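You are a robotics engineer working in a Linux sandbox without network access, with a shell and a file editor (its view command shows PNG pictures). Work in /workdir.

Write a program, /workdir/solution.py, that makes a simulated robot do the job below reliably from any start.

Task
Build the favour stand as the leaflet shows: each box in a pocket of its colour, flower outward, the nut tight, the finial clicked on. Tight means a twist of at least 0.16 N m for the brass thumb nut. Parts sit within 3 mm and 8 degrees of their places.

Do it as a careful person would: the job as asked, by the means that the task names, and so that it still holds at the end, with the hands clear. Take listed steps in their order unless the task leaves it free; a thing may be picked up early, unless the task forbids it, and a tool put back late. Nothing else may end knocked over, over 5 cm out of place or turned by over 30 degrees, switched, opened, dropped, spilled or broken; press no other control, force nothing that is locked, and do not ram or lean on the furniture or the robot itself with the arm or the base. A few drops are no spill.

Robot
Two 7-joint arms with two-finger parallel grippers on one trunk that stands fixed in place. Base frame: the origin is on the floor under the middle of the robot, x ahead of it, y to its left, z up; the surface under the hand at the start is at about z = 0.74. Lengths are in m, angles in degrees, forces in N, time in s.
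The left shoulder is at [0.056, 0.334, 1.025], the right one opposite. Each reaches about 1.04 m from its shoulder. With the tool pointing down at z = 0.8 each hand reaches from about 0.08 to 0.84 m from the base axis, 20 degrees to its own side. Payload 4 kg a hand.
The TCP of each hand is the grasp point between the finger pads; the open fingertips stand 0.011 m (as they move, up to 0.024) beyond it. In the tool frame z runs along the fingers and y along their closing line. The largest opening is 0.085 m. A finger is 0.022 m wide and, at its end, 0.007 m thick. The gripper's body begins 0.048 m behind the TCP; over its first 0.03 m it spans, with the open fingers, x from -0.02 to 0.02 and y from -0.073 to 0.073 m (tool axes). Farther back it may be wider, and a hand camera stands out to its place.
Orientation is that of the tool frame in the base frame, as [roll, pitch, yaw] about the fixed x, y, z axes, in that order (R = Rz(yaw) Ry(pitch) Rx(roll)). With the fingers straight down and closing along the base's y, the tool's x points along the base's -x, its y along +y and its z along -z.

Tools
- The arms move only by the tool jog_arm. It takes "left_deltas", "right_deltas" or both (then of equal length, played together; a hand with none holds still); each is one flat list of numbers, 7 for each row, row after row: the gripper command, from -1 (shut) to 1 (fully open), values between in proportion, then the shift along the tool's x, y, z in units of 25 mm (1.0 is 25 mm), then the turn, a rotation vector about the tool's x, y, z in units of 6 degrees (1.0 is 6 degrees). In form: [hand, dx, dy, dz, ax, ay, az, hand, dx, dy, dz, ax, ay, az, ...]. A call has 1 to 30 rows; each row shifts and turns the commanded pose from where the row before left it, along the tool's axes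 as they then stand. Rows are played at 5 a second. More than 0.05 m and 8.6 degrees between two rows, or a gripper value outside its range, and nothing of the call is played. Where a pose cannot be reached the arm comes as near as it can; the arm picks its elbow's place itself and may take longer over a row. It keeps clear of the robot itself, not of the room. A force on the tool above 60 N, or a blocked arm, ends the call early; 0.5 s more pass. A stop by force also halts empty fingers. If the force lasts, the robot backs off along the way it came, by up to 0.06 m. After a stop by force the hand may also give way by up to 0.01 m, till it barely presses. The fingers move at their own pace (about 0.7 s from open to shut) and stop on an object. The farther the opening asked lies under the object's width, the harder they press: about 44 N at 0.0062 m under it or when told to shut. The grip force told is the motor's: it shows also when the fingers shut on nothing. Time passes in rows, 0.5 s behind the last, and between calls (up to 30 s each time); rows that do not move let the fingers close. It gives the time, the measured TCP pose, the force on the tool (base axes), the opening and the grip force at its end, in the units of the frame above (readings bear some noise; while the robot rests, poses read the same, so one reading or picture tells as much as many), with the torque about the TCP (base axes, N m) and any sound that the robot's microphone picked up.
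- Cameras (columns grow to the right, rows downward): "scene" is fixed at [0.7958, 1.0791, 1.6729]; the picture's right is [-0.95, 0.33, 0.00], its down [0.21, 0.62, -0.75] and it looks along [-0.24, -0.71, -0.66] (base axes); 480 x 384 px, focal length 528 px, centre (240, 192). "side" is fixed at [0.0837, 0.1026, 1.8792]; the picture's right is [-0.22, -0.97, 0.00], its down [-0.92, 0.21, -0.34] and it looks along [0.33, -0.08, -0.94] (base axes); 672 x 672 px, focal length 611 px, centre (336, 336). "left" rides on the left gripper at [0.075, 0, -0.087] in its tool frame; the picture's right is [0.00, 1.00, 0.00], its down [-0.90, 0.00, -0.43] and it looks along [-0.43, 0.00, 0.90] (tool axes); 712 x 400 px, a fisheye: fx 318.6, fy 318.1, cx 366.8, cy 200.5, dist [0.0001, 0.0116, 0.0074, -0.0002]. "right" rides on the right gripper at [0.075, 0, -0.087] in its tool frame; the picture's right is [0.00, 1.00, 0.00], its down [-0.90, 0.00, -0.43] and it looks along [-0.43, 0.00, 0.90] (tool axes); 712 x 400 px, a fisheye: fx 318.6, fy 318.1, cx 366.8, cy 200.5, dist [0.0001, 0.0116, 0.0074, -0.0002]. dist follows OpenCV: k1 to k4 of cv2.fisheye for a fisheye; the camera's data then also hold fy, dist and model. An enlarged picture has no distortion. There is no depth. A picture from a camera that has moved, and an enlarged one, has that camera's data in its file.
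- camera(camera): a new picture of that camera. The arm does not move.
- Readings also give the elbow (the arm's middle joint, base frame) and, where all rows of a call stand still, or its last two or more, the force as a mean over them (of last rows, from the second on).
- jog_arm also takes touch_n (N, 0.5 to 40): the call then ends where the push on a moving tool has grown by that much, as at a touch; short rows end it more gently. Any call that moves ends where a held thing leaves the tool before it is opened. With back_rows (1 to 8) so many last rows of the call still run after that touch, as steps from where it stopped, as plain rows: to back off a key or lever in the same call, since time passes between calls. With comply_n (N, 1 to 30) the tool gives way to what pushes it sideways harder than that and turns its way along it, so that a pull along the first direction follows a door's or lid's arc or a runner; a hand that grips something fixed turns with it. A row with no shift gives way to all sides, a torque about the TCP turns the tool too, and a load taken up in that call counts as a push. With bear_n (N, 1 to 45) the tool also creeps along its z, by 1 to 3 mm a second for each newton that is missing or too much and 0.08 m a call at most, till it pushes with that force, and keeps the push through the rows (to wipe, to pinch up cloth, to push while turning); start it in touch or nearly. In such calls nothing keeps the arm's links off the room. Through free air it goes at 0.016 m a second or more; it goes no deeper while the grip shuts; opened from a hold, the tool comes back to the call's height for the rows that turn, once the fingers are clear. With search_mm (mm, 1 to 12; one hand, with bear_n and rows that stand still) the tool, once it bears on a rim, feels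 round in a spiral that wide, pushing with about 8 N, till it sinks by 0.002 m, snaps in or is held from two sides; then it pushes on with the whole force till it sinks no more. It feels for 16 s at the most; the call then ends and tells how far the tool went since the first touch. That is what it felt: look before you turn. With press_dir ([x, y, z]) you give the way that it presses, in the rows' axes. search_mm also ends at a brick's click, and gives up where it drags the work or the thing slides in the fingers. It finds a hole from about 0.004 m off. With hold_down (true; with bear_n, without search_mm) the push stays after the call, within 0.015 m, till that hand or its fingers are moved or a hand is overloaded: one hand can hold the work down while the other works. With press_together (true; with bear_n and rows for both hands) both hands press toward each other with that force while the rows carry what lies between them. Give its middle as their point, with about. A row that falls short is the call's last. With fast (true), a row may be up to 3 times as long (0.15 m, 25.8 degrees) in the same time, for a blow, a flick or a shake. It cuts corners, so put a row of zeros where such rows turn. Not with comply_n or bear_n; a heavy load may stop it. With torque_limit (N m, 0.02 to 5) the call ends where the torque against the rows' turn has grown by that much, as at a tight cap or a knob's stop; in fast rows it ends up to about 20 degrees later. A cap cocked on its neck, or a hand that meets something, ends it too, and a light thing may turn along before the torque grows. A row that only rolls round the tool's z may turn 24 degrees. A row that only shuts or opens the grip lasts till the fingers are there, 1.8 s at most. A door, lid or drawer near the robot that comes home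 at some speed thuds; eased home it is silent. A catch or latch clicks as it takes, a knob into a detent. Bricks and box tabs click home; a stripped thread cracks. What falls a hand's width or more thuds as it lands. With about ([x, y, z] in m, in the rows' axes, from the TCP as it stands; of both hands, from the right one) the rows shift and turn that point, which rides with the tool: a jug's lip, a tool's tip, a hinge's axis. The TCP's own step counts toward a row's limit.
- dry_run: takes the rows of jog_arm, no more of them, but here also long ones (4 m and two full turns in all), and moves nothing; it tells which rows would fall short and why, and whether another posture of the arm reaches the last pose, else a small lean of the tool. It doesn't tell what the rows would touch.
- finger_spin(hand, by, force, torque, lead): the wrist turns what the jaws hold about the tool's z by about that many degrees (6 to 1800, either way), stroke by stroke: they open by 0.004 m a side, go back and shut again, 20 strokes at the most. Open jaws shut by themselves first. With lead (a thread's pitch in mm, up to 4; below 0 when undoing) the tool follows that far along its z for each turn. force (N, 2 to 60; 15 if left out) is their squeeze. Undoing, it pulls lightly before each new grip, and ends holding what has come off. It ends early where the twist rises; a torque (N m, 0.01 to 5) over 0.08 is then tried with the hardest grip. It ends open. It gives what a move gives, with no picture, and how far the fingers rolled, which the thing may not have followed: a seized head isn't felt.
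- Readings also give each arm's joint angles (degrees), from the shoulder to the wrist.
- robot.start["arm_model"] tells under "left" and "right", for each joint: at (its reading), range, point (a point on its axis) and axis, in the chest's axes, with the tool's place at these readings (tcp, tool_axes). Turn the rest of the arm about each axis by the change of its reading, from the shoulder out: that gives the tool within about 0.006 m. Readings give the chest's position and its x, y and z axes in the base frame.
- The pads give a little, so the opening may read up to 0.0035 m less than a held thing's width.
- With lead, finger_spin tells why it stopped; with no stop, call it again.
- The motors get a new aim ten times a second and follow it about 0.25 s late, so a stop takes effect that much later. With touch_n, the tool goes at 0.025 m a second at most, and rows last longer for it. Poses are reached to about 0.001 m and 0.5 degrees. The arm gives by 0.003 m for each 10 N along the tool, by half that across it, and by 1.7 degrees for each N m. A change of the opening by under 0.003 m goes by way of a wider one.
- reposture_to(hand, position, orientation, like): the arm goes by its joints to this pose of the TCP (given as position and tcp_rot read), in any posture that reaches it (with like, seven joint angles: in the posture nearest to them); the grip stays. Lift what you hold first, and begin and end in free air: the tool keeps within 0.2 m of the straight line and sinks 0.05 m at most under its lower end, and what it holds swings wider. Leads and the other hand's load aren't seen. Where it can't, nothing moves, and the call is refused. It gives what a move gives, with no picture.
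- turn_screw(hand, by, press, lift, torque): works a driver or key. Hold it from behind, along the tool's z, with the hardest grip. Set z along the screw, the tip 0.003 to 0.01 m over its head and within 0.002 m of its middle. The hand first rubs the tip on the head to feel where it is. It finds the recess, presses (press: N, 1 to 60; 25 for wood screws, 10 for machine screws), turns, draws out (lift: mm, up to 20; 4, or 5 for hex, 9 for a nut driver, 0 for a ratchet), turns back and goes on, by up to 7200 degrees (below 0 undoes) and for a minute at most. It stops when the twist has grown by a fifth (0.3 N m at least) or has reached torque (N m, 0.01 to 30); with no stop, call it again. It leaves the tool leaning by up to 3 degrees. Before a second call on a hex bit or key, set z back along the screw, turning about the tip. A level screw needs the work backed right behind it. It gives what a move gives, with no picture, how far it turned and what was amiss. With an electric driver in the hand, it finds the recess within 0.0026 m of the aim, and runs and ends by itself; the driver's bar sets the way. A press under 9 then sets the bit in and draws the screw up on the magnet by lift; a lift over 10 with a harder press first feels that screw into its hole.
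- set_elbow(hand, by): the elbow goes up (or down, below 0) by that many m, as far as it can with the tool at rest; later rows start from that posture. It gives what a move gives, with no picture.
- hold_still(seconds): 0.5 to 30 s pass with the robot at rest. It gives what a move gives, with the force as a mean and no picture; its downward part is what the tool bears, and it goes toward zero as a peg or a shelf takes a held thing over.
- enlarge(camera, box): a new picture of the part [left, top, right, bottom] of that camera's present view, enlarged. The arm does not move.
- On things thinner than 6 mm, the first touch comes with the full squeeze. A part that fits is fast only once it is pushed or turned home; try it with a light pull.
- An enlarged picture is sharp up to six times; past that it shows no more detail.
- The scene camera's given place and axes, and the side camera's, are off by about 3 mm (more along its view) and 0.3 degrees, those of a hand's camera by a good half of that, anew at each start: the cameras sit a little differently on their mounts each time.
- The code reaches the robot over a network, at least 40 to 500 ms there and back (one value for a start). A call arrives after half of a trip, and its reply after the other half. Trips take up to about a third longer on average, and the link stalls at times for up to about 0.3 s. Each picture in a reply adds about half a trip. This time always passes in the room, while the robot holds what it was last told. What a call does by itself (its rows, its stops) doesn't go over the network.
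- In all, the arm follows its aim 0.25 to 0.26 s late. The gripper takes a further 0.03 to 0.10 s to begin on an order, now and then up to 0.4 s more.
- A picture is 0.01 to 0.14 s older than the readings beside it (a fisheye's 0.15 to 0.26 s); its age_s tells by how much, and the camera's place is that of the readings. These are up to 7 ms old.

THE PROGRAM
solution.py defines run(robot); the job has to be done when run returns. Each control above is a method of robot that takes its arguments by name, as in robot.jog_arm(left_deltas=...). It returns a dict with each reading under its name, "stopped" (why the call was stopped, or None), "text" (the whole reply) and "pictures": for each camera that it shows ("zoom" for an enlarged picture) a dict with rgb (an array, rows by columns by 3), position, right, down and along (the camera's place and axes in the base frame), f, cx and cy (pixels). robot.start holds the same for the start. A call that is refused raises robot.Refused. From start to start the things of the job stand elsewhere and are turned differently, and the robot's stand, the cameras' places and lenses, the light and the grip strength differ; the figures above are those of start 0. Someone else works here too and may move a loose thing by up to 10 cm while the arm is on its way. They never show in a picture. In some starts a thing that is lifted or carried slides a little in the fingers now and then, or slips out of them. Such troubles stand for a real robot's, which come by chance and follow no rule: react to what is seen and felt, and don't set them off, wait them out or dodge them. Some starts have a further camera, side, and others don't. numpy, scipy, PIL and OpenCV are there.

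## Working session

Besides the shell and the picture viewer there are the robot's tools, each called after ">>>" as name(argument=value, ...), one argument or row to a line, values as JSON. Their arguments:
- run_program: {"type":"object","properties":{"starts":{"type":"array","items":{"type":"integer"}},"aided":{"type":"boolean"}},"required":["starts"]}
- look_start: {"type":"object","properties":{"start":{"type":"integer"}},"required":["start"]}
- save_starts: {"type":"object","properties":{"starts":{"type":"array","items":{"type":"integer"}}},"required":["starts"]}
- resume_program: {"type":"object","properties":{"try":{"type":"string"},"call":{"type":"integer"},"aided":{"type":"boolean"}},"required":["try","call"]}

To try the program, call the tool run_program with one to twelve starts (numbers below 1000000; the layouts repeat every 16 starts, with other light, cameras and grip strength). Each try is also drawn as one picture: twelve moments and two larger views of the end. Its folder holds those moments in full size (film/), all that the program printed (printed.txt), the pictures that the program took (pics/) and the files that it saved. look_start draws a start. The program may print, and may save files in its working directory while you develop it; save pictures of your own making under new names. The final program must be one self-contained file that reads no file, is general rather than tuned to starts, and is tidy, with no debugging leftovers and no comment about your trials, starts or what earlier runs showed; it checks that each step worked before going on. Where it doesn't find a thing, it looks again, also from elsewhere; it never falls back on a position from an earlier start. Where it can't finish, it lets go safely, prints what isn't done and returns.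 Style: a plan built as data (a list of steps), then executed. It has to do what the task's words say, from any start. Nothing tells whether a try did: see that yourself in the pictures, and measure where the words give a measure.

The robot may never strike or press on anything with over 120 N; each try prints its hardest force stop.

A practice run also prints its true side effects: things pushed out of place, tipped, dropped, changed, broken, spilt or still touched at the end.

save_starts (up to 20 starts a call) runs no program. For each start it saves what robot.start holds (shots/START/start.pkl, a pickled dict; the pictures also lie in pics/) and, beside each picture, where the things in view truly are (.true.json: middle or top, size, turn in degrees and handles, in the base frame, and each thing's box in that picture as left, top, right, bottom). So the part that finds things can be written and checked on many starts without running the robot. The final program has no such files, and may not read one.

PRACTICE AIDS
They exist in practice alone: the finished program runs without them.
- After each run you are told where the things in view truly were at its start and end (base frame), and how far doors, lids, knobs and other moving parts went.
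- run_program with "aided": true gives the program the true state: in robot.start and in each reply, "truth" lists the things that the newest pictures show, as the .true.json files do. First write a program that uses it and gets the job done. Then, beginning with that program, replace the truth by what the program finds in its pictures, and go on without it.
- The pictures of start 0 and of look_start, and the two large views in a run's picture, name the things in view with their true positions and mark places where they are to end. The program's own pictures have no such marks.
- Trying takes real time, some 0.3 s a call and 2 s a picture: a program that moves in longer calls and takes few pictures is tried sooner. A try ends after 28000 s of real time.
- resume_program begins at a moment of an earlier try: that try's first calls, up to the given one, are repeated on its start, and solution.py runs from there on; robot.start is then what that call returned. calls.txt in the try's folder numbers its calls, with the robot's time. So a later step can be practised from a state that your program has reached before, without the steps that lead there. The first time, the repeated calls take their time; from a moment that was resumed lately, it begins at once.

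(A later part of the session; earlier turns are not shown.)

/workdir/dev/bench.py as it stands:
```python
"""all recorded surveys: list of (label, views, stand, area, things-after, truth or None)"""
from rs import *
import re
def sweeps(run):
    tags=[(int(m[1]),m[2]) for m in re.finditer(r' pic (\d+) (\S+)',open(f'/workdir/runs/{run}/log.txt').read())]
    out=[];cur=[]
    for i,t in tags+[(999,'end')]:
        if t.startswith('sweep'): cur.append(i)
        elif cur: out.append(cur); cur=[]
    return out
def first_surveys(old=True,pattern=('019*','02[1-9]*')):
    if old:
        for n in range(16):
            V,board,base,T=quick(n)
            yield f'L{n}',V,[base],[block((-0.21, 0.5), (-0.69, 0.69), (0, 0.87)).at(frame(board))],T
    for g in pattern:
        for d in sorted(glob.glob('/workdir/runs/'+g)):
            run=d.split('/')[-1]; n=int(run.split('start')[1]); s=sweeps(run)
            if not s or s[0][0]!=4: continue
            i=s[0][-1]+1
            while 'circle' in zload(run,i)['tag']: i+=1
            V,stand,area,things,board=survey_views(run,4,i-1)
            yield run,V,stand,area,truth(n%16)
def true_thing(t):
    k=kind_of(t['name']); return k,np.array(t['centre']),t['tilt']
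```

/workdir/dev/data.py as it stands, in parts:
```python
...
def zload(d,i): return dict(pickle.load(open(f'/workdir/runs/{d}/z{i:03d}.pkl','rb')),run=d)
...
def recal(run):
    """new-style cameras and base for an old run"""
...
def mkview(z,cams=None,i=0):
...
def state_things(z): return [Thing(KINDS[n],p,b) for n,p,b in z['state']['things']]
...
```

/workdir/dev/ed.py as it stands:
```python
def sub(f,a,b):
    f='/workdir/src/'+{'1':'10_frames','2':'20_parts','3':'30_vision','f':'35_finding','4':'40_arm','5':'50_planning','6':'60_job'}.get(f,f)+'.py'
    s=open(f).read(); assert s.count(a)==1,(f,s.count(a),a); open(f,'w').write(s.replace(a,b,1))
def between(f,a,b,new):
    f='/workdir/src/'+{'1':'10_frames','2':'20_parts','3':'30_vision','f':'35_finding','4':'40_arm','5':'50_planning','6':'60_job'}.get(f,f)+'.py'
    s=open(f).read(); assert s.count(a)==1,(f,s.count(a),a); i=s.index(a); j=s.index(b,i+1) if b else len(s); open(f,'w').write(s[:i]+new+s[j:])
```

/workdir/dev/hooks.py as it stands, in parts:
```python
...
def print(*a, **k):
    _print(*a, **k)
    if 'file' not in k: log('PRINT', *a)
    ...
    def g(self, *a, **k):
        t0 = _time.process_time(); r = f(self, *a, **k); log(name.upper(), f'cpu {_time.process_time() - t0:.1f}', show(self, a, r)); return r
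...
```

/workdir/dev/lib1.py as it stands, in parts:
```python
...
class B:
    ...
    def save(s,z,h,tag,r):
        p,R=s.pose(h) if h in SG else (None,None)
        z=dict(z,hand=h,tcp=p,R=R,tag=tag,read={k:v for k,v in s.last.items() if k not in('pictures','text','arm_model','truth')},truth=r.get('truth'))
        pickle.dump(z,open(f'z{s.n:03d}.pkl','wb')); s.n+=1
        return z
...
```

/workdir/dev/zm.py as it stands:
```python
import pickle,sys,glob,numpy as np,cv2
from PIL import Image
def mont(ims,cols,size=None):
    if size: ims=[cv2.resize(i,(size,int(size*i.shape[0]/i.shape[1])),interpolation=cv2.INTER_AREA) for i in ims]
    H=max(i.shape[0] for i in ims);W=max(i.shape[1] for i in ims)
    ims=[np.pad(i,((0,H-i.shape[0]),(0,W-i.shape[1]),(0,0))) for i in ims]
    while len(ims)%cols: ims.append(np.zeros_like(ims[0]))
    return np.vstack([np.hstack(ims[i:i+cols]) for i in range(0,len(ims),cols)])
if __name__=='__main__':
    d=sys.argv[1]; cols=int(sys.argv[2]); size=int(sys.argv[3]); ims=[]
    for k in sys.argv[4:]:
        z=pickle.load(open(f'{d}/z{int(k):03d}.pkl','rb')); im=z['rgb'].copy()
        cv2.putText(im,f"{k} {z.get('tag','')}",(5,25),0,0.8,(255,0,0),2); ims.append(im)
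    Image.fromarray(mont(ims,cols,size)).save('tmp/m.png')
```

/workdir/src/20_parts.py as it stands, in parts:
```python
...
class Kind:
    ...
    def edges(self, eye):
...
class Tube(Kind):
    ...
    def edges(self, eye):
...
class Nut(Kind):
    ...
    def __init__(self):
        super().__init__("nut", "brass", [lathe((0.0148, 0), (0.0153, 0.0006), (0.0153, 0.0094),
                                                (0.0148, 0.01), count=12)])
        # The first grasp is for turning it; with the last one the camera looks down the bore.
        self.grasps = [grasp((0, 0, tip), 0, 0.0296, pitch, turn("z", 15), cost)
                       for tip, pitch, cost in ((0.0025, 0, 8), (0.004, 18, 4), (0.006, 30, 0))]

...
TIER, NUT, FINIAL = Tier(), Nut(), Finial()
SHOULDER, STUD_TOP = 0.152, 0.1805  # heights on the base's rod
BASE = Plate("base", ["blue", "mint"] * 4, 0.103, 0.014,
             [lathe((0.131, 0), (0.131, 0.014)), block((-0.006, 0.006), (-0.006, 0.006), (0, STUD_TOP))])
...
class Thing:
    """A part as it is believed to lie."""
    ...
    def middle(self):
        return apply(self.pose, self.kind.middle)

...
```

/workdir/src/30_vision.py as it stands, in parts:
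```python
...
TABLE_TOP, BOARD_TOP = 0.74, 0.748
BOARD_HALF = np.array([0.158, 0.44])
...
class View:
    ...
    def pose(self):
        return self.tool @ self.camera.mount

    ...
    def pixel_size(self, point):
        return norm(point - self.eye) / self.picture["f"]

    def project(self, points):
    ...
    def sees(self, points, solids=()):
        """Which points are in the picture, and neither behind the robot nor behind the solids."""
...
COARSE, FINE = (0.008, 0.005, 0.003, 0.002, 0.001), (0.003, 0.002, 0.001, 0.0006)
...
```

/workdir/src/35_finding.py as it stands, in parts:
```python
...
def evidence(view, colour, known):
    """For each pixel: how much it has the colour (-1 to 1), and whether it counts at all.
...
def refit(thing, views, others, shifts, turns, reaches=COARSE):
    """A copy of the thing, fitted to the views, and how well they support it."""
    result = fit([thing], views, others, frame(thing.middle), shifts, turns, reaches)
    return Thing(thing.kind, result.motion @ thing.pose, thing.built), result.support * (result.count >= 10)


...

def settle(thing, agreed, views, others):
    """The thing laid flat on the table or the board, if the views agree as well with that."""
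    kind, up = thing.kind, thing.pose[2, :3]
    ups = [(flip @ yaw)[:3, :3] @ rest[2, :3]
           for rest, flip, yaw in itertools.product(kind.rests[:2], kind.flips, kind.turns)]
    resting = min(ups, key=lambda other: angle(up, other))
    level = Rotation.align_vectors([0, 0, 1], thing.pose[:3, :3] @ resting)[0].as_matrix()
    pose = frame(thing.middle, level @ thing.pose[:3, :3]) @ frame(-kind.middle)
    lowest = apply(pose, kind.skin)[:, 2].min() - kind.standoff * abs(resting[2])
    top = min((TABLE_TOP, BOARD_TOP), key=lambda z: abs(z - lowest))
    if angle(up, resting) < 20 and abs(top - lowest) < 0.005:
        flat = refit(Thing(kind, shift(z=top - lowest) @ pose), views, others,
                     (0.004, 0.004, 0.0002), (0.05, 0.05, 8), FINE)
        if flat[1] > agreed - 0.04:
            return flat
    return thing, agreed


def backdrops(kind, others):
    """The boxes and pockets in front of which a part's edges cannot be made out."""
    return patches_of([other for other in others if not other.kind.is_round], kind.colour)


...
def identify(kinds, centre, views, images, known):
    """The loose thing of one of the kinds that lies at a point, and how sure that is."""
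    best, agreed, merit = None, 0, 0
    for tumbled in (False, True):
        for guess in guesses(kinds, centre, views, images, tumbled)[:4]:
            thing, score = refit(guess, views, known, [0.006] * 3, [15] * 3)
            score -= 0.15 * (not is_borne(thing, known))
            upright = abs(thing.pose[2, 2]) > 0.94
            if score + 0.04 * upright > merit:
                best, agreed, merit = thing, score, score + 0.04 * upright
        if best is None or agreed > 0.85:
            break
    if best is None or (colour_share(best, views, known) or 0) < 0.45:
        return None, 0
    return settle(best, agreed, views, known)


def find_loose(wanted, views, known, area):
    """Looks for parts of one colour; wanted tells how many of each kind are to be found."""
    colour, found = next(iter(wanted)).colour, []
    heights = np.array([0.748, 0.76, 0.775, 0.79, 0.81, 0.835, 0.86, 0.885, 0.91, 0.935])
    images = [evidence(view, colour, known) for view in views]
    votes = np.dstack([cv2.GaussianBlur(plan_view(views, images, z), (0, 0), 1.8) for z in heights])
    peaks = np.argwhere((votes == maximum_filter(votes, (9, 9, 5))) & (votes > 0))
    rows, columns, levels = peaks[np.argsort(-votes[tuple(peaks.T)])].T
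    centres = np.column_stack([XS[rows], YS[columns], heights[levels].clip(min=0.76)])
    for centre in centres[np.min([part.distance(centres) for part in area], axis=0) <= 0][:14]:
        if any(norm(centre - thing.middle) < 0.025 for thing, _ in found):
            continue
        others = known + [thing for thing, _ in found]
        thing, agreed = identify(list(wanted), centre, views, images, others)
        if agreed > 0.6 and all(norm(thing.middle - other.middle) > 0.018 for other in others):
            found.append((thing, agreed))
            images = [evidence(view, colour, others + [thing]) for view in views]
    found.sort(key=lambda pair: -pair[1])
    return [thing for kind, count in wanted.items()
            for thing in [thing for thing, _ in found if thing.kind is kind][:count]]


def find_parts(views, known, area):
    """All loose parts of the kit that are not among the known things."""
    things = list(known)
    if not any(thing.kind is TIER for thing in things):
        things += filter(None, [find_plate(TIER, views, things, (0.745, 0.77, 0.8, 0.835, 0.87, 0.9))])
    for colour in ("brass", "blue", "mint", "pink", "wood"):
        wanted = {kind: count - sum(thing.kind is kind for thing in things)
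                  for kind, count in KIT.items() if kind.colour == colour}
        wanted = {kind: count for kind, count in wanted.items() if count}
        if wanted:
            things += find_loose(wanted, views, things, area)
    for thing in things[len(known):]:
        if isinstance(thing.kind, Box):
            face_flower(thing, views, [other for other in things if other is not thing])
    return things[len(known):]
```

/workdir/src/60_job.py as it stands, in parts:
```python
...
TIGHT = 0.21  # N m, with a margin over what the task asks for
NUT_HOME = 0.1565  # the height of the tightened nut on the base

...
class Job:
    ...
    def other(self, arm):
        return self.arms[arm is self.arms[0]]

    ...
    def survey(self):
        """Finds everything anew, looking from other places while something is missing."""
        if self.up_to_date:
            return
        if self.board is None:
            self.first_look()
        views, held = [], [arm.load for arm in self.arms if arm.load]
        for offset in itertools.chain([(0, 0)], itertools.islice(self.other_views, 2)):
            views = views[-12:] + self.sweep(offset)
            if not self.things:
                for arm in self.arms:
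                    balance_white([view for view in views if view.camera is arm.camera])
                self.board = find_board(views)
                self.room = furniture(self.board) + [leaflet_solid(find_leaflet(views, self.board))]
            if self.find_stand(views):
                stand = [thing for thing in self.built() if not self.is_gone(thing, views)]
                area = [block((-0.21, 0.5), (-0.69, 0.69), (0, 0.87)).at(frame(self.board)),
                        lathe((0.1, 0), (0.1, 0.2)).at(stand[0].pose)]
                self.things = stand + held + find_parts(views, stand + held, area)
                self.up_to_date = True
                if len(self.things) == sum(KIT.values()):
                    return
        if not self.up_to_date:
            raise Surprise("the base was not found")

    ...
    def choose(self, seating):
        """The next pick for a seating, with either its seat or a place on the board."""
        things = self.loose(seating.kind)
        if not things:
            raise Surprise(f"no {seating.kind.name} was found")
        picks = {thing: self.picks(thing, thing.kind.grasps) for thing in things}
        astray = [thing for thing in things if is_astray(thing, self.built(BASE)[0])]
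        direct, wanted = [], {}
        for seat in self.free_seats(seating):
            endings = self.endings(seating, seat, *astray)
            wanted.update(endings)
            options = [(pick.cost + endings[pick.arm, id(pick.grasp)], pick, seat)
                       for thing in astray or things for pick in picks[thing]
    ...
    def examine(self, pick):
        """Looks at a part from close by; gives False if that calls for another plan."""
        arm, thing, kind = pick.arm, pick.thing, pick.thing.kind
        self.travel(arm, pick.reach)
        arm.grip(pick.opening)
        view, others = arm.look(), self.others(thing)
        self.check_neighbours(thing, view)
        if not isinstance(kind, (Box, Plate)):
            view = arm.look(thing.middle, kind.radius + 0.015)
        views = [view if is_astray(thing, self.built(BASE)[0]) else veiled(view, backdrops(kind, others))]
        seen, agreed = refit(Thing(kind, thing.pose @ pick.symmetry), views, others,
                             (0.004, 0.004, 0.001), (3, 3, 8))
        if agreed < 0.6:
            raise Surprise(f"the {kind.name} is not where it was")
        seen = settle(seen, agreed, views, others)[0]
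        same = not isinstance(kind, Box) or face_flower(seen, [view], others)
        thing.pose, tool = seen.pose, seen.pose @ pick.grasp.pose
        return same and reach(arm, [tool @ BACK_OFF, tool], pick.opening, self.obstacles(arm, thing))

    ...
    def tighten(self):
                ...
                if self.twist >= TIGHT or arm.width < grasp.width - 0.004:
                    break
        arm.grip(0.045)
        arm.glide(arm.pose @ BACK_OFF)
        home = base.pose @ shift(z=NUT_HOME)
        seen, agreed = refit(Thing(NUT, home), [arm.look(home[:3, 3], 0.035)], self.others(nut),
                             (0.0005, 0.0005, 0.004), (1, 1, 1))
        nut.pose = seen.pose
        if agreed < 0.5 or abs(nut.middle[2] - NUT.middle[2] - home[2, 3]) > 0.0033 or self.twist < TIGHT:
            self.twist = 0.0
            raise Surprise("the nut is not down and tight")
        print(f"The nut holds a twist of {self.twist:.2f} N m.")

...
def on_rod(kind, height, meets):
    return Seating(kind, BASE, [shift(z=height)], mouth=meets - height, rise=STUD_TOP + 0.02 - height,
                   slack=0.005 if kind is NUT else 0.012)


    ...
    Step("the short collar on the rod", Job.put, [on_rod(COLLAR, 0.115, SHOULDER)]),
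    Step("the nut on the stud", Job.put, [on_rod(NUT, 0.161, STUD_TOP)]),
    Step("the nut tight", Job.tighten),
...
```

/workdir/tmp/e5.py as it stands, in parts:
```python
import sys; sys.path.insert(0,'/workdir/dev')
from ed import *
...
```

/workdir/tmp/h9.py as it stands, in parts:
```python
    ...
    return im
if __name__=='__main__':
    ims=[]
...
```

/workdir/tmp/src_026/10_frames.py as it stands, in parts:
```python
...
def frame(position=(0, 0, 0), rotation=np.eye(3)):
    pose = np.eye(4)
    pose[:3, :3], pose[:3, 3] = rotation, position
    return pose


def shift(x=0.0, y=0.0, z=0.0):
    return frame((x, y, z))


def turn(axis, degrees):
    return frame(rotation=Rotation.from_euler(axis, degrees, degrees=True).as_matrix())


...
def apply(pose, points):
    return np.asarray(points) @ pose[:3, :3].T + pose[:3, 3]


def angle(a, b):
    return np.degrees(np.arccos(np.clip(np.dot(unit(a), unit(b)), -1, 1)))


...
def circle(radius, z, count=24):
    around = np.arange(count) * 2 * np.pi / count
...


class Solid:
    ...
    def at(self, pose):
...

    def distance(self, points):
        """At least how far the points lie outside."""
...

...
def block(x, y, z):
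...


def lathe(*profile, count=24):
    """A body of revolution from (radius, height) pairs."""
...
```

```bash
cd /workdir; grep -n -E "(CHOOSE|EXAMINE|hand|CONFIRM).*nut" runs/027_start*/log.txt | cut -c6-190; dev/py dev/zm.py runs/027_start50 4 450 81 82 84 86 88 89
```

```text
027_start49/log.txt:373:538 CHOOSE cpu 0.6 right nut[0.5162, -0.4762, 0.755]t0.0y90 grasp 2 cost 6.3 open 0.046 -> [0.415, -0.06, 0.909] True
027_start49/log.txt:381:545 EXAMINE cpu 0.2 True nut[0.5165, -0.4764, 0.755]t0.0y-166
027_start49/log.txt:393:558    hand nut 71 [-0.3, -0.3, -0.9] [-0.0, -0.0, 0.2] sup 1.0
027_start49/log.txt:403:568 CONFIRM cpu 0.1 nut[0.4155, -0.0603, 0.9142]t0.1y-150 misfit [0.6, 0.1]
027_start50/log.txt:398:503 CHOOSE cpu 0.6 left nut[0.2564, -0.3288, 0.7479]t18.6y92 grasp 2 cost 22.0 open 0.046 -> [0.465, 0.04, 0.909] True
027_start50/log.txt:406:517 EXAMINE cpu 1.3 True nut[0.2558, -0.3285, 0.7479]t23.3y-135
027_start50/log.txt:418:530    hand nut 84 [0.8, 0.5, 1.7] [-0.2, 0.0, -0.1] sup 0.93
027_start50/log.txt:429:541    hand nut 86 [0.3, -0.3, -0.6] [-0.1, 0.0, 0.2] sup 0.93
027_start50/log.txt:441:558    hand nut 88 [-1.1, -0.2, -1.4] [-0.1, -0.0, -0.1] sup 0.79
027_start50/log.txt:455:582    hand nut 89 [-0.1, 0.1, 0.1] [0.1, 0.0, -0.3] sup 1.0
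027_start50/log.txt:490:641 CHOOSE cpu 1.0 right nut[0.4464, -0.1582, 0.755]t0.0y-178 grasp 2 cost 7.6 open 0.046 -> [0.465, 0.04, 0.909] True
027_start50/log.txt:497:660 EXAMINE cpu 0.1 True nut[0.4465, -0.158, 0.755]t0.0y-30
027_start50/log.txt:509:670    hand nut 105 [-0.2, -0.1, -0.7] [0.1, -0.0, -0.0] sup 1.0
027_start50/log.txt:519:678 CONFIRM cpu 0.0 nut[0.4646, 0.0406, 0.9142]t0.2y0 misfit [0.6, 0.1]
027_start54/log.txt:404:514 CHOOSE cpu 0.5 right nut[0.4947, -0.4309, 0.7471]t0.0y87 grasp 2 cost 12.3 open 0.046 -> [0.615, 0.04, 0.909] True
027_start54/log.txt:412:530 EXAMINE cpu 0.2 True nut[0.4939, -0.4307, 0.747]t0.0y137
027_start54/log.txt:424:542    hand nut 75 [-0.2, 0.3, -0.6] [-0.1, -0.0, 0.2] sup 1.0
027_start54/log.txt:434:551 CONFIRM cpu 0.0 nut[0.6153, 0.0396, 0.9141]t0.2y-120 misfit [0.6, 0.2]
027_start56/log.txt:428:559 CHOOSE cpu 0.3 right nut[0.3477, -0.2905, 0.7479]t18.3y88 grasp 2 cost 12.1 open 0.046 -> [0.657, -0.096, 0.909] True
027_start56/log.txt:434:564 EXAMINE cpu 0.1 True nut[0.3486, -0.29, 0.7479]t21.2y-172
027_start56/log.txt:446:575    hand nut 84 [-0.7, 0.2, 1.1] [0.7, 0.0, -0.9] sup 0.54
027_start56/log.txt:457:587    hand nut 86 [-0.1, -0.2, -0.1] [-0.3, 0.0, 0.7] sup 1.0
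027_start56/log.txt:469:602 CONFIRM cpu 0.0 nut[0.6579, -0.0962, 0.9144]t0.4y-125 misfit [1.3, 0.4]
027_start58/log.txt:367:481 CHOOSE cpu 0.9 right nut[0.2917, -0.3055, 0.7551]t0.0y96 grasp 2 cost 8.0 open 0.046 -> [0.465, -0.11, 0.909] True
027_start58/log.txt:375:489 EXAMINE cpu 0.2 True nut[0.2905, -0.3062, 0.755]t0.0y101
027_start58/log.txt:387:501    hand nut 71 [-0.2, 0.1, -0.8] [0.2, -0.0, -0.1] sup 1.0
027_start58/log.txt:397:510 CONFIRM cpu 0.1 nut[0.4656, -0.1104, 0.9142]t0.3y-150 misfit [0.8, 0.3]
027_start62/log.txt:371:500 CHOOSE cpu 0.4 right nut[0.2737, -0.5451, 0.7499]t27.9y-80 grasp 2 cost 6.1 open 0.046 -> [0.465, -0.11, 0.909] True
027_start62/log.txt:378:508 EXAMINE cpu 0.4 True nut[0.2749, -0.5448, 0.7499]t26.9y83
027_start62/log.txt:390:521    hand nut 71 [-0.1, 0.2, -0.7] [0.4, -0.0, -0.3] sup 1.0
027_start62/log.txt:401:532 CONFIRM cpu 0.1 nut[0.4654, -0.1102, 0.9142]t0.2y-150 misfit [0.7, 0.2]
```

View /workdir/tmp/m.png

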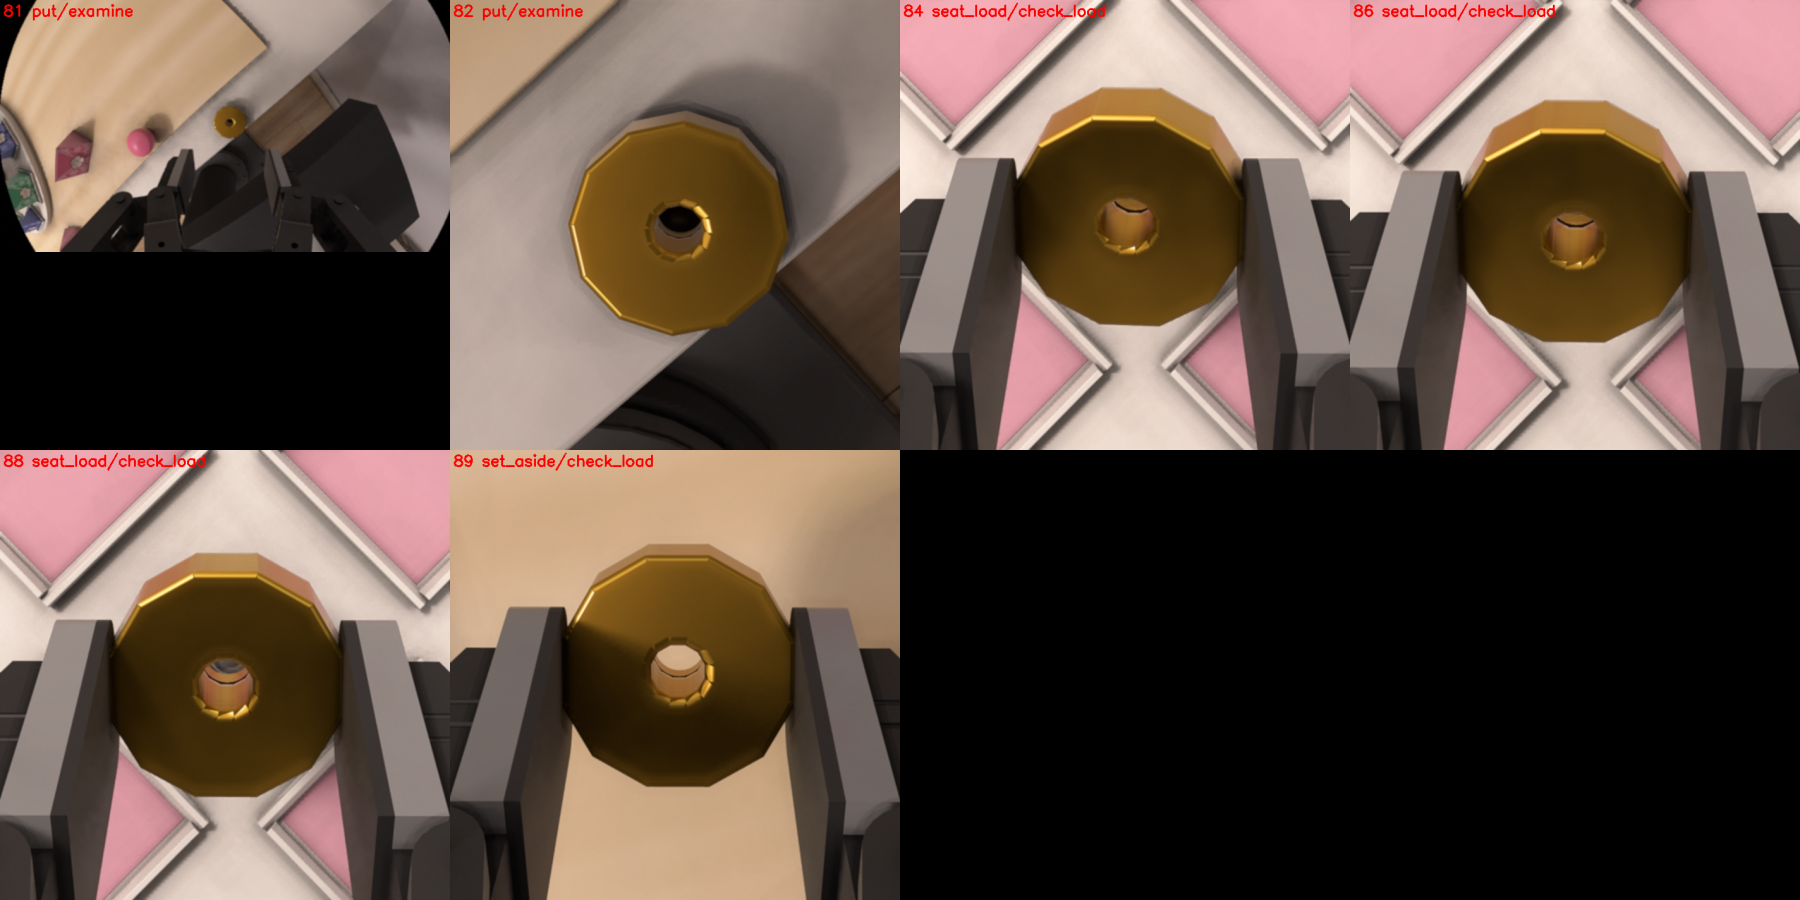

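```bash
cd /workdir; cat > tmp/n2.py <<'EOF'
from h9 import *
def survey_views(run):
    cams,base=recal(run); V=[]
    for i in range(2,24):
        z=zload(run,i)
        if 'sweep' in z['tag']: V.append(mkview(z,cams,i))
        if 'examine' in z['tag']: break
    return V[:12],state_things(z),z
if __name__=='__main__':
  ims=[]
  for r in ('50','56','62','49'):
    V,th,z=survey_views('027_start'+r); t=[t for t in th if t.kind is NUT][0]; others=[o for o in th if o is not t]
    flat=Thing(NUT,shift(*t.middle[:2],0.742 if t.middle[2]<0.752 else 0.75)@turn('z',np.degrees(np.arctan2(t.pose[1,0],t.pose[0,0]))))
    f,a=refit(flat,V,others,(0.004,0.004,0.0002),(0.05,0.05,8),FINE); g,b=refit(t,V,others,[0.001]*3,[1]*3,FINE)
    print(r,'flat',f.middle,a,'as found',g.middle,b,angle(g.pose[:3,2],[0,0,1]))
    W=sorted([v for v in V if v.sees(t.middle[None])[0]],key=lambda v:v.pixel_size(t.middle))[:5]
    for v in W:
        im=(255*(v.picture['rgb']/255.)**0.8).astype(np.uint8); c=v.project(t.middle); h=0.025/v.pixel_size(t.middle); k=160/h
        im=cv2.warpAffine(im,np.array([[k,0,160-c[0]*k],[0,k,160-c[1]*k]]),(320,320),flags=cv2.INTER_CUBIC)
        for tt,col in ((f,(0,160,0)),(g,(255,0,0))):
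            for e in NUT.edges(apply(inv(tt.pose),v.eye)):
                for q in v.project(apply(tt.pose,e.points)): cv2.circle(im,tuple(((q-c)*k+160).round().astype(int)),2,col,-1)
        ims.append(im)
    ims+=[np.zeros((320,320,3),np.uint8)]*(5-len(W))
  Image.fromarray(mont(ims,5)).save('/workdir/tmp/m.png')
EOF
dev/py tmp/n2.py
```

```text
50 flat [ 0.2557 -0.3293  0.7471] 0.7804287891145372 as found [ 0.2568 -0.3289  0.7483] 0.9032627669086605 18.5009276741327
56 flat [ 0.3479 -0.2908  0.7471] 0.7036643023410493 as found [ 0.3484 -0.2906  0.7477] 0.7923720212812843 18.90820375582516
62 flat [ 0.2749 -0.5449  0.747 ] 0.712747747175222 as found [ 0.2741 -0.5451  0.7501] 0.7599731206422388 27.705072490399008
49 flat [ 0.5162 -0.4762  0.755 ] 0.8648725011921817 as found [ 0.5162 -0.4762  0.7551] 0.8695102715392874 0.4067364522173788
```

View /workdir/tmp/m.png

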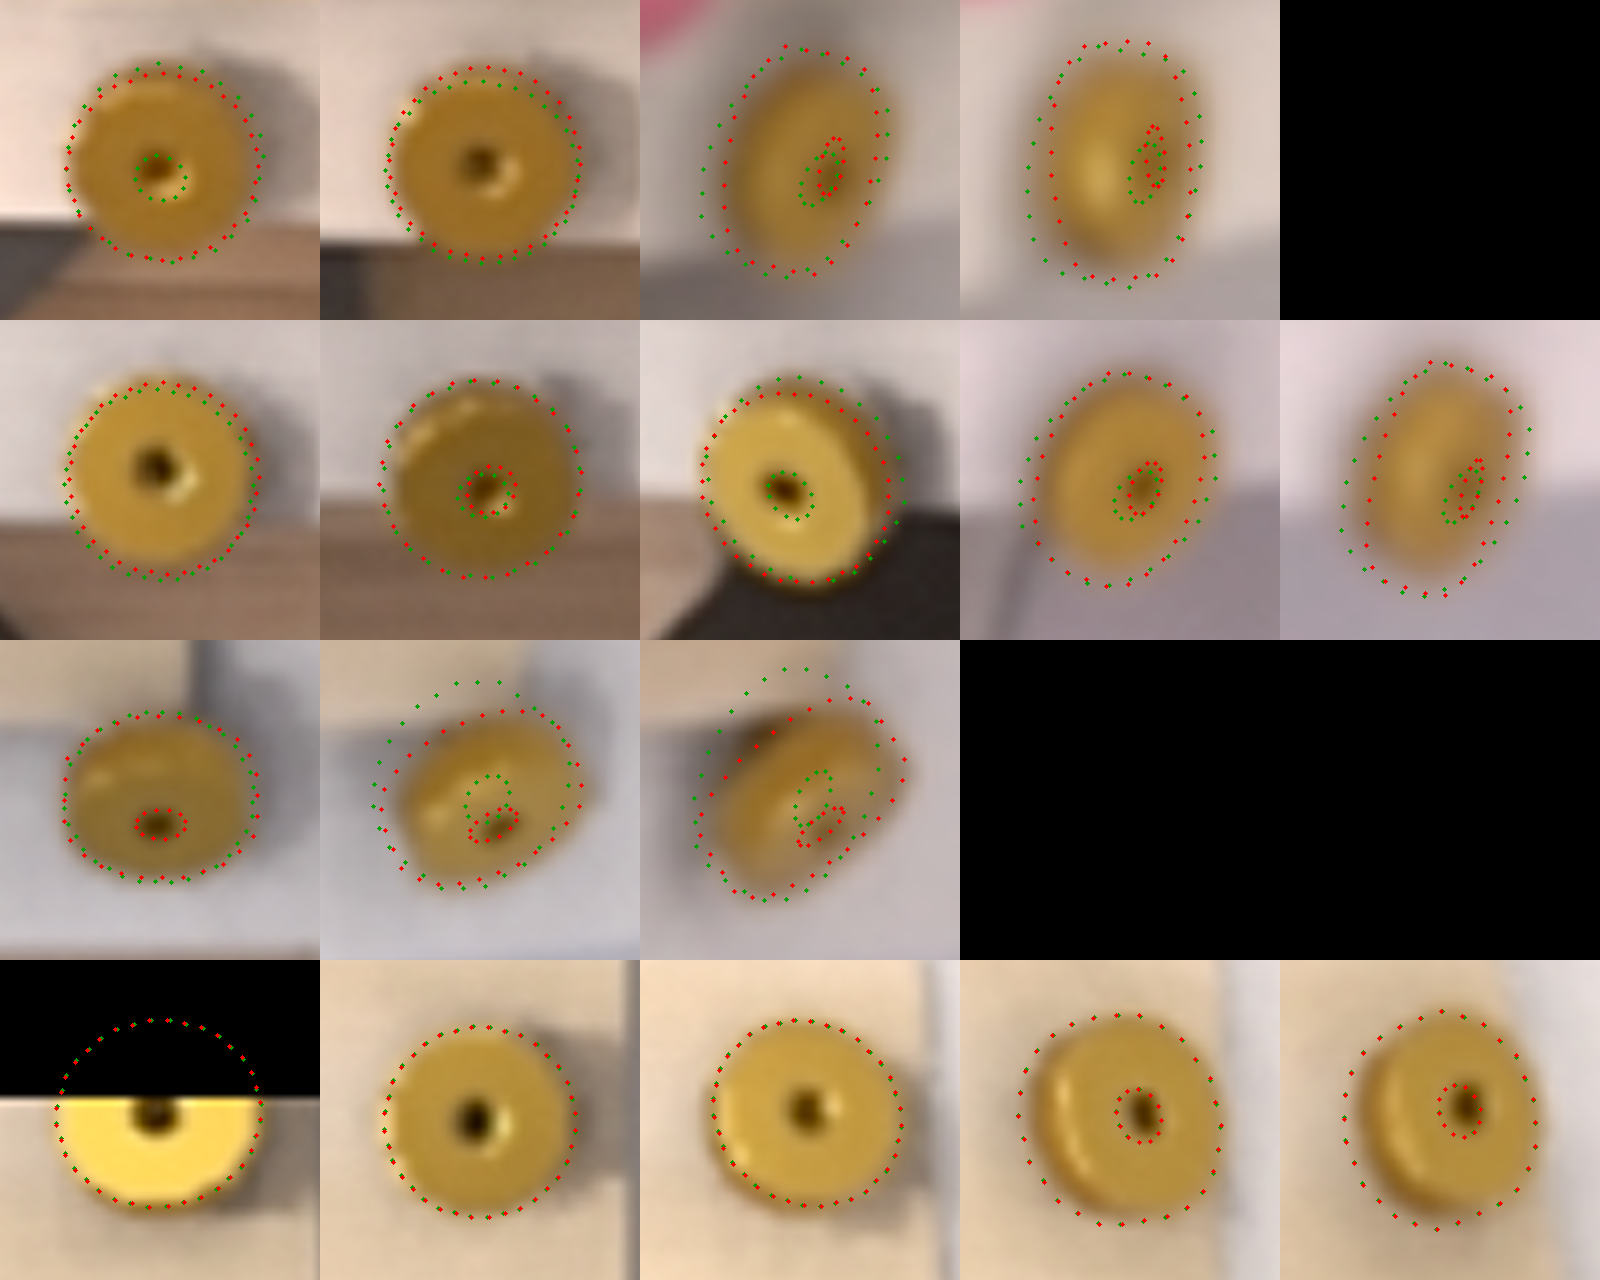

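```bash
cd /workdir; dev/ctx 027_start54 "not down and tight" 22 0 | cut -c1-250; dev/ctx 027_start50 "blue box is not where" 8 0 | cut -c1-250; dev/ctx 027_start56 "blue box is not where" 8 0 | cut -c1-250; grep -n "fit nut" runs/027*/log.txt | cut -c6-150
```

```text
561 . 274 repo l [0.6149,0.0397,0.9738] [-0.1,-0.4,-1.0] 0 F [-0.1,-0.1,-0.2] w 0.057 0.0 
562 . 275 jog_ l 1 [0.615,0.04,0.9741] F [0.3,0.0,0.3] w 0.0452 0.0 
562 fit upper tier 1 [77] d [-0.32,0.37,-0.0] [-0.0,-0.0,-0.1] sup 0.99 58
564 . 277 hold l [0.615,0.04,0.9741] F [-0.3,0.9,0.3] w 0.0452 0.1 
565 . 278 hold l [0.615,0.04,0.9741] F [0.1,0.3,0.4] w 0.0452 0.0 
566 . 279 hold l [0.615,0.04,0.9741] F [-0.8,-0.1,-1.0] w 0.0452 0.1 
568 . 280 jog_ l 4 {'touch_n': 5} [0.6148,0.0404,0.935] F [0.3,-0.2,-0.1] w 0.0452 0.0 
629 . 281 fing l [0.6147,0.0401,0.9331] F [0.3,0.5,0.5] w 0.0443 0.0 {'fingers rolled': 810.0,'strokes': 6}
701 . 282 fing l [0.6146,0.0403,0.9322] F [-0.7,-1.1,0.0] w 0.0443 0.1 {'fingers rolled': 910.0,'strokes': 6}
765 . 283 fing l [0.6152,0.0399,0.9321] F [-0.3,0.3,-0.7] w 0.0443 0.1 the twist at the wrist rose to the torque asked for {'fingers rolled': 578.0,'s
766 . 284 jog_ l 1 [0.6152,0.0399,0.9321] F [0.2,0.2,0.9] w 0.0291 28.8 
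767 . 285 jog_ l 1 [0.6152,0.0399,0.9321] F [0.3,0.4,0.8] w 0.0291 28.6 
768 . 286 hold l [0.6152,0.0399,0.9321] F [0.5,0.4,-0.1] w 0.0291 29.0 
769 . 287 hold l [0.6152,0.0399,0.9321] F [0.0,0.8,0.4] w 0.0291 28.5 
770 . 288 hold l [0.6152,0.0399,0.9321] F [-0.2,-0.4,-0.1] w 0.0291 28.9 
771 . 289 jog_ l 1 [0.6152,0.0399,0.9321] F [-0.6,-0.2,0.9] w 0.0291 28.5 
772 . 290 hold l [0.6152,0.0399,0.9321] F [-0.3,-0.5,-0.7] w 0.0291 29.1 
773 . 291 hold l [0.6152,0.0399,0.9321] F [-0.7,-0.5,0.7] w 0.0291 28.7 
775 . 292 hold l [0.6152,0.0399,0.9321] F [1.0,-0.6,1.0] w 0.0291 29.0 
776 . 293 jog_ l 1 [0.6152,0.0399,0.9321] F [-0.8,0.6,-0.1] w 0.0454 0.2 
777 . 294 jog_ l 5 [0.6147,0.0405,0.9927] F [0.5,-0.3,0.3] w 0.0454 0.2 
777 fit nut 1 [78] d [-0.14,0.1,3.73] [-0.0,0.4,-1.3] sup 1.0 35
777 PRINT Looking again: the nut is not down and tight.
162 . 70 jog_ l 5 [0.5677,0.0398,0.8577] F [0.2,-0.4,-0.2] w 0.056 0.2 
162 fit blue box 1 [29] d [1.21,-0.27,0.27] [0.2,-1.7,0.0] sup 1.0 19
162 CONFIRM blue box[0.5692,0.0398,0.7852]t1.5y90 misfit [1.4,1.4]
162 CHOOSE left blue box[0.4261,0.3545,0.7708]t0.0y68 grasp 1 cost 3.1 open 0.062 -> [0.362,0.04,0.762] True
167 . 72 repo l [0.4611,0.2291,0.8957] [0.3,-0.4,0.3] 1 F [0.7,-0.4,0.0] w 0.056 0.1 
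170 . 73 repo l [0.4343,0.3512,0.8426] [0.0,0.1,-0.1] 0 F [0.4,-0.8,-0.7] w 0.056 0.1 
171 . 74 jog_ l 1 [0.4343,0.3513,0.8431] F [-0.2,-0.3,0.3] w 0.0618 0.1 
171 fit blue box 1 [30] d [0.0,0.0,0.0] [0.0,0.0,0.0] sup 0.0 28
171 PRINT Looking again: the blue box is not where it was.
232 . 99 jog_ l 5 [0.5432,-0.0854,0.8576] F [-0.2,0.0,-0.8] w 0.0563 0.1 
232 fit blue box 1 [33] d [-0.19,-0.93,0.58] [-0.1,-2.9,-0.1] sup 0.84 19
232 CONFIRM blue box[0.554,-0.0873,0.7854]t3.1y-95 misfit [1.1,3.0]
232 CHOOSE left blue box[0.7132,0.2556,0.7695]t17.0y-117 grasp 18 cost 3.8 open 0.062 -> [0.666,0.007,0.762] True
236 . 101 repo l [0.5951,0.0993,0.8988] [0.4,0.0,0.3] 2 F [0.6,-0.1,-0.1] w 0.0563 0.0 
240 . 102 repo l [0.7177,0.263,0.8415] [-0.0,0.7,0.1] 1 F [0.7,0.3,0.7] w 0.0563 0.1 
241 . 103 jog_ l 1 [0.7177,0.2628,0.8413] F [-0.1,-0.5,-0.1] w 0.0626 0.1 
241 fit blue box 1 [34] d [0.0,0.0,0.0] [0.0,0.0,0.0] sup 0.0 28
241 PRINT Looking again: the blue box is not where it was.
027_start49/log.txt:379:545    fit nut 1 [69] d [0.26, -0.3, 0.01] [-0.2, 0.1, 8.7] sup 1.0 36
027_start49/log.txt:380:545    fit nut 1 [69] d [0.02, 0.02, 0.0] [-0.0, 0.0, 5.5] sup 1.0 36
027_start49/log.txt:402:568    fit nut 1 [72] d [0.52, -0.27, 0.16] [0.1, 0.1, 0.1] sup 1.0 36
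027_start49/log.txt:432:786    fit nut 1 [74] d [-0.11, 0.07, 3.12] [0.5, -0.2, 2.7] sup 1.0 34
027_start50/log.txt:405:517    fit nut 1 [82] d [-0.61, 0.32, 0.01] [6.0, 0.6, 10.6] sup 1.0 36
027_start50/log.txt:495:660    fit nut 1 [103] d [0.09, 0.27, 0.01] [0.7, 0.3, -1.9] sup 1.0 36
027_start50/log.txt:496:660    fit nut 1 [103] d [0.02, -0.07, 0.0] [0.0, 0.0, -0.1] sup 1.0 36
027_start50/log.txt:518:678    fit nut 1 [106] d [-0.27, 0.54, 0.15] [0.1, -0.0, 0.1] sup 1.0 36
027_start50/log.txt:539:882    fit nut 1 [108] d [0.06, -0.35, 2.18] [-0.1, 0.4, -0.1] sup 1.0 33
027_start54/log.txt:410:530    fit nut 1 [73] d [-0.82, 0.2, -0.0] [-0.7, -0.2, -9.7] sup 1.0 36
027_start54/log.txt:411:530    fit nut 1 [73] d [-0.01, 0.03, -0.0] [-0.0, -0.0, -0.2] sup 1.0 36
027_start54/log.txt:433:551    fit nut 1 [76] d [0.25, -0.53, 0.11] [0.0, 0.1, 0.0] sup 1.0 36
027_start54/log.txt:459:777    fit nut 1 [78] d [-0.14, 0.1, 3.73] [-0.0, 0.4, -1.3] sup 1.0 35
027_start54/log.txt:517:869    fit nut 1 [92] d [0.07, 0.12, 2.99] [0.6, 0.2, -1.2] sup 1.0 34
027_start56/log.txt:433:564    fit nut 1 [82] d [0.9, 0.42, 0.0] [2.3, 1.7, 6.6] sup 1.0 36
027_start56/log.txt:468:602    fit nut 1 [87] d [1.21, -0.44, 0.35] [-0.1, 0.3, -0.3] sup 1.0 36
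027_start56/log.txt:563:905    fit nut 1 [89] d [0.26, -0.68, 2.15] [-0.6, 0.2, -2.8] sup 1.0 34
027_start58/log.txt:373:489    fit nut 1 [69] d [-1.09, -0.7, 0.02] [-0.5, -1.9, 5.5] sup 1.0 36
027_start58/log.txt:374:489    fit nut 1 [69] d [-0.12, 0.01, 0.0] [-0.0, -0.0, 0.0] sup 1.0 36
027_start58/log.txt:396:510    fit nut 1 [72] d [0.49, -0.6, 0.17] [0.0, 0.1, 0.1] sup 1.0 36
027_start58/log.txt:418:734    fit nut 1 [74] d [-0.27, 0.04, 1.67] [0.8, 0.3, -0.4] sup 1.0 29
027_start62/log.txt:377:508    fit nut 1 [69] d [1.15, 0.31, 0.04] [-3.3, 0.8, 10.0] sup 1.0 36
027_start62/log.txt:400:532    fit nut 1 [72] d [0.2, -0.67, 0.17] [0.1, 0.2, -0.5] sup 1.0 36
027_start62/log.txt:430:764    fit nut 1 [74] d [-0.04, 0.08, 1.76] [0.3, 0.1, 0.2] sup 1.0 30
```

```bash
cd /workdir; cat > tmp/e6.py <<'EOF'
import sys; sys.path.insert(0,'/workdir/dev')
from ed import *
between('f','def settle(','def backdrops(','''def may_be_propped(thing, others, board):
    """Whether the board's rim or another thing is near enough to hold a thing at a slant."""
    skin = apply(thing.pose, thing.kind.skin)
    beyond_rim = (abs(skin[:, :2] - board[:2]) - BOARD_HALF).max(1)
    return beyond_rim.min() < 0.005 and beyond_rim.max() > -0.005 or any(
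        solid.distance(skin).min() < 0.005 for other in others for solid in other.solids)


def settle(thing, agreed, views, others, board):
    """The thing laid flat on the table or the board, if it has to be or the views agree as well with that."""
    kind, up = thing.kind, thing.pose[2, :3]
    ups = [(flip @ yaw)[:3, :3] @ rest[2, :3]
           for rest, flip, yaw in itertools.product(kind.rests[:2], kind.flips, kind.turns)]
    resting = min(ups, key=lambda other: angle(up, other))
    level = Rotation.align_vectors([0, 0, 1], thing.pose[:3, :3] @ resting)[0].as_matrix()
    pose = frame(thing.middle, level @ thing.pose[:3, :3]) @ frame(-kind.middle)
    lowest = apply(pose, kind.skin)[:, 2].min() - kind.standoff * abs(resting[2])
    top = min((TABLE_TOP, BOARD_TOP), key=lambda z: abs(z - lowest))
    must = abs(resting[2]) > 0.99 and not may_be_propped(thing, others, board)
    if angle(up, resting) < (35 if must else 20) and abs(top - lowest) < 0.005:
        flat = refit(Thing(kind, shift(z=top - lowest) @ pose), views, others,
                     (0.004, 0.004, 0.0002), (0.05, 0.05, 8), FINE)
        if flat[1] > agreed - (0.25 if must else 0.04):
            return flat[0], max(flat[1], agreed)
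    return thing, agreed


''')
sub('f','''    return settle(best, agreed, views, known)
''','''    return best, agreed
''')
sub('f','''def find_loose(wanted, views, known, area):
    """Looks for parts of one colour; wanted tells how many of each kind are to be found."""
    colour, found = next(iter(wanted)).colour, []
''','''def find_loose(wanted, views, known, board):
    """Looks for parts of one colour; wanted tells how many of each kind are to be found."""
    colour, found = next(iter(wanted)).colour, []
    area = [block((-0.21, 0.5), (-0.69, 0.69), (0, 0.87)).at(frame(board))]
    area += [lathe((0.1, 0), (0.1, 0.2)).at(thing.pose) for thing in known if thing.kind is BASE]
''')
sub('f','''            found.append((thing, agreed))
            images = [evidence(view, colour, others + [thing]) for view in views]''','''            found.append(settle(thing, agreed, views, others, board))
            images = [evidence(view, colour, others + [thing]) for view in views]''')
sub('f','def find_parts(views, known, area):','def find_parts(views, known, board):')
sub('f','find_loose(wanted, views, things, area)','find_loose(wanted, views, things, board)')
sub('6','''                area = [block((-0.21, 0.5), (-0.69, 0.69), (0, 0.87)).at(frame(self.board)),
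                        lathe((0.1, 0), (0.1, 0.2)).at(stand[0].pose)]
''','')
sub('6','find_parts(views, stand + held, area)','find_parts(views, stand + held, self.board)')
sub('6','settle(seen, agreed, views, others)[0]','settle(seen, agreed, views, others, self.board)[0]')
sub('6','NUT_HOME = 0.1565','NUT_HOME = 0.1575')
sub('6','home[2, 3]) > 0.0033','home[2, 3]) > 0.0045')
sub('6','on_rod(NUT, 0.161, STUD_TOP)','on_rod(NUT, 0.1635, STUD_TOP)')
sub('6','slack=0.005 if kind is NUT','slack=0.003 if kind is NUT')
sub('2','((0.0025, 0, 8),','((0.001, 0, 8),')
EOF
dev/py tmp/e6.py; grep -n "area\|find_parts\|settle" dev/*.py | cut -c1-220; cat dev/bench.py; cat dev/rs.py
```

```text
dev/bench.py:1:"""all recorded surveys: list of (label, views, stand, area, things-after, truth or None)"""
dev/bench.py:22:            V,stand,area,things,board=survey_views(run,4,i-1)
dev/bench.py:23:            yield run,V,stand,area,truth(n%16)
dev/hooks.py:64:_fp = find_parts
dev/hooks.py:65:def find_parts(*a):
dev/plantest.py:6:def settle(t,a,*r): return t,a
dev/rs.py:13:    area=[block((-0.21, 0.5), (-0.69, 0.69), (0, 0.87)).at(frame(board)), lathe((0.1, 0), (0.1, 0.2)).at(stand[0].pose)]
dev/rs.py:14:    return V,stand,area,things,board
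dev/rs.py:17:    V,stand,area,things,board=survey_views(sys.argv[1],int(sys.argv[2]),int(sys.argv[3]))
dev/rs.py:24:    print([desc(t) for t in find_loose({k:c for k,c in KIT.items() if k.colour==colour and not any(t.kind is k for t in known if c==1)},V,known,area)])
"""all recorded surveys: list of (label, views, stand, area, things-after, truth or None)"""
from rs import *
import re
def sweeps(run):
    tags=[(int(m[1]),m[2]) for m in re.finditer(r' pic (\d+) (\S+)',open(f'/workdir/runs/{run}/log.txt').read())]
    out=[];cur=[]
    for i,t in tags+[(999,'end')]:
        if t.startswith('sweep'): cur.append(i)
        elif cur: out.append(cur); cur=[]
    return out
def first_surveys(old=True,pattern=('019*','02[1-9]*')):
    if old:
        for n in range(16):
            V,board,base,T=quick(n)
            yield f'L{n}',V,[base],[block((-0.21, 0.5), (-0.69, 0.69), (0, 0.87)).at(frame(board))],T
    for g in pattern:
        for d in sorted(glob.glob('/workdir/runs/'+g)):
            run=d.split('/')[-1]; n=int(run.split('start')[1]); s=sweeps(run)
            if not s or s[0][0]!=4: continue
            i=s[0][-1]+1
            while 'circle' in zload(run,i)['tag']: i+=1
            V,stand,area,things,board=survey_views(run,4,i-1)
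            yield run,V,stand,area,truth(n%16)
def true_thing(t):
    k=kind_of(t['name']); return k,np.array(t['centre']),t['tilt']
"""re-run a survey offline: rs.py RUN first last [colour]"""
from data import *
import data
def survey_views(run,a,b):
    zs=[zload(run,i) for i in range(a,b+1)]
    try: st=zload(run,b+1)
    except Exception: st=zs[-1]
    cams={}
    for h in ('left','right'):
        cams[h]=mkview(dict(next(z for z in zs if z['hand']==h),state=st['state'])).camera
    V=[mkview(z,cams,a+i) for i,z in enumerate(zs) if 'circle' not in z['tag']]
    things=state_things(st); stand=[t for t in things if t.built]; board=st['state']['board']
    area=[block((-0.21, 0.5), (-0.69, 0.69), (0, 0.87)).at(frame(board)), lathe((0.1, 0), (0.1, 0.2)).at(stand[0].pose)]
    return V,stand,area,things,board
def desc(t): return f'{t.kind.name}{t.middle.round(4)}t{angle(t.pose[:3,2],[0,0,1]):.0f}'
if __name__=='__main__':
    V,stand,area,things,board=survey_views(sys.argv[1],int(sys.argv[2]),int(sys.argv[3]))
    colour=sys.argv[4]
    _r=data.refit
    def refit2(t,views,*a):
        r=_r(t,views,*a); print('  ',desc(t),'->',desc(r[0]),round(r[1],2)); return r
    data.refit=refit2
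    known=stand+[t for t in things if not t.built and t.kind.colour!=colour]
    print([desc(t) for t in find_loose({k:c for k,c in KIT.items() if k.colour==colour and not any(t.kind is k for t in known if c==1)},V,known,area)])
```

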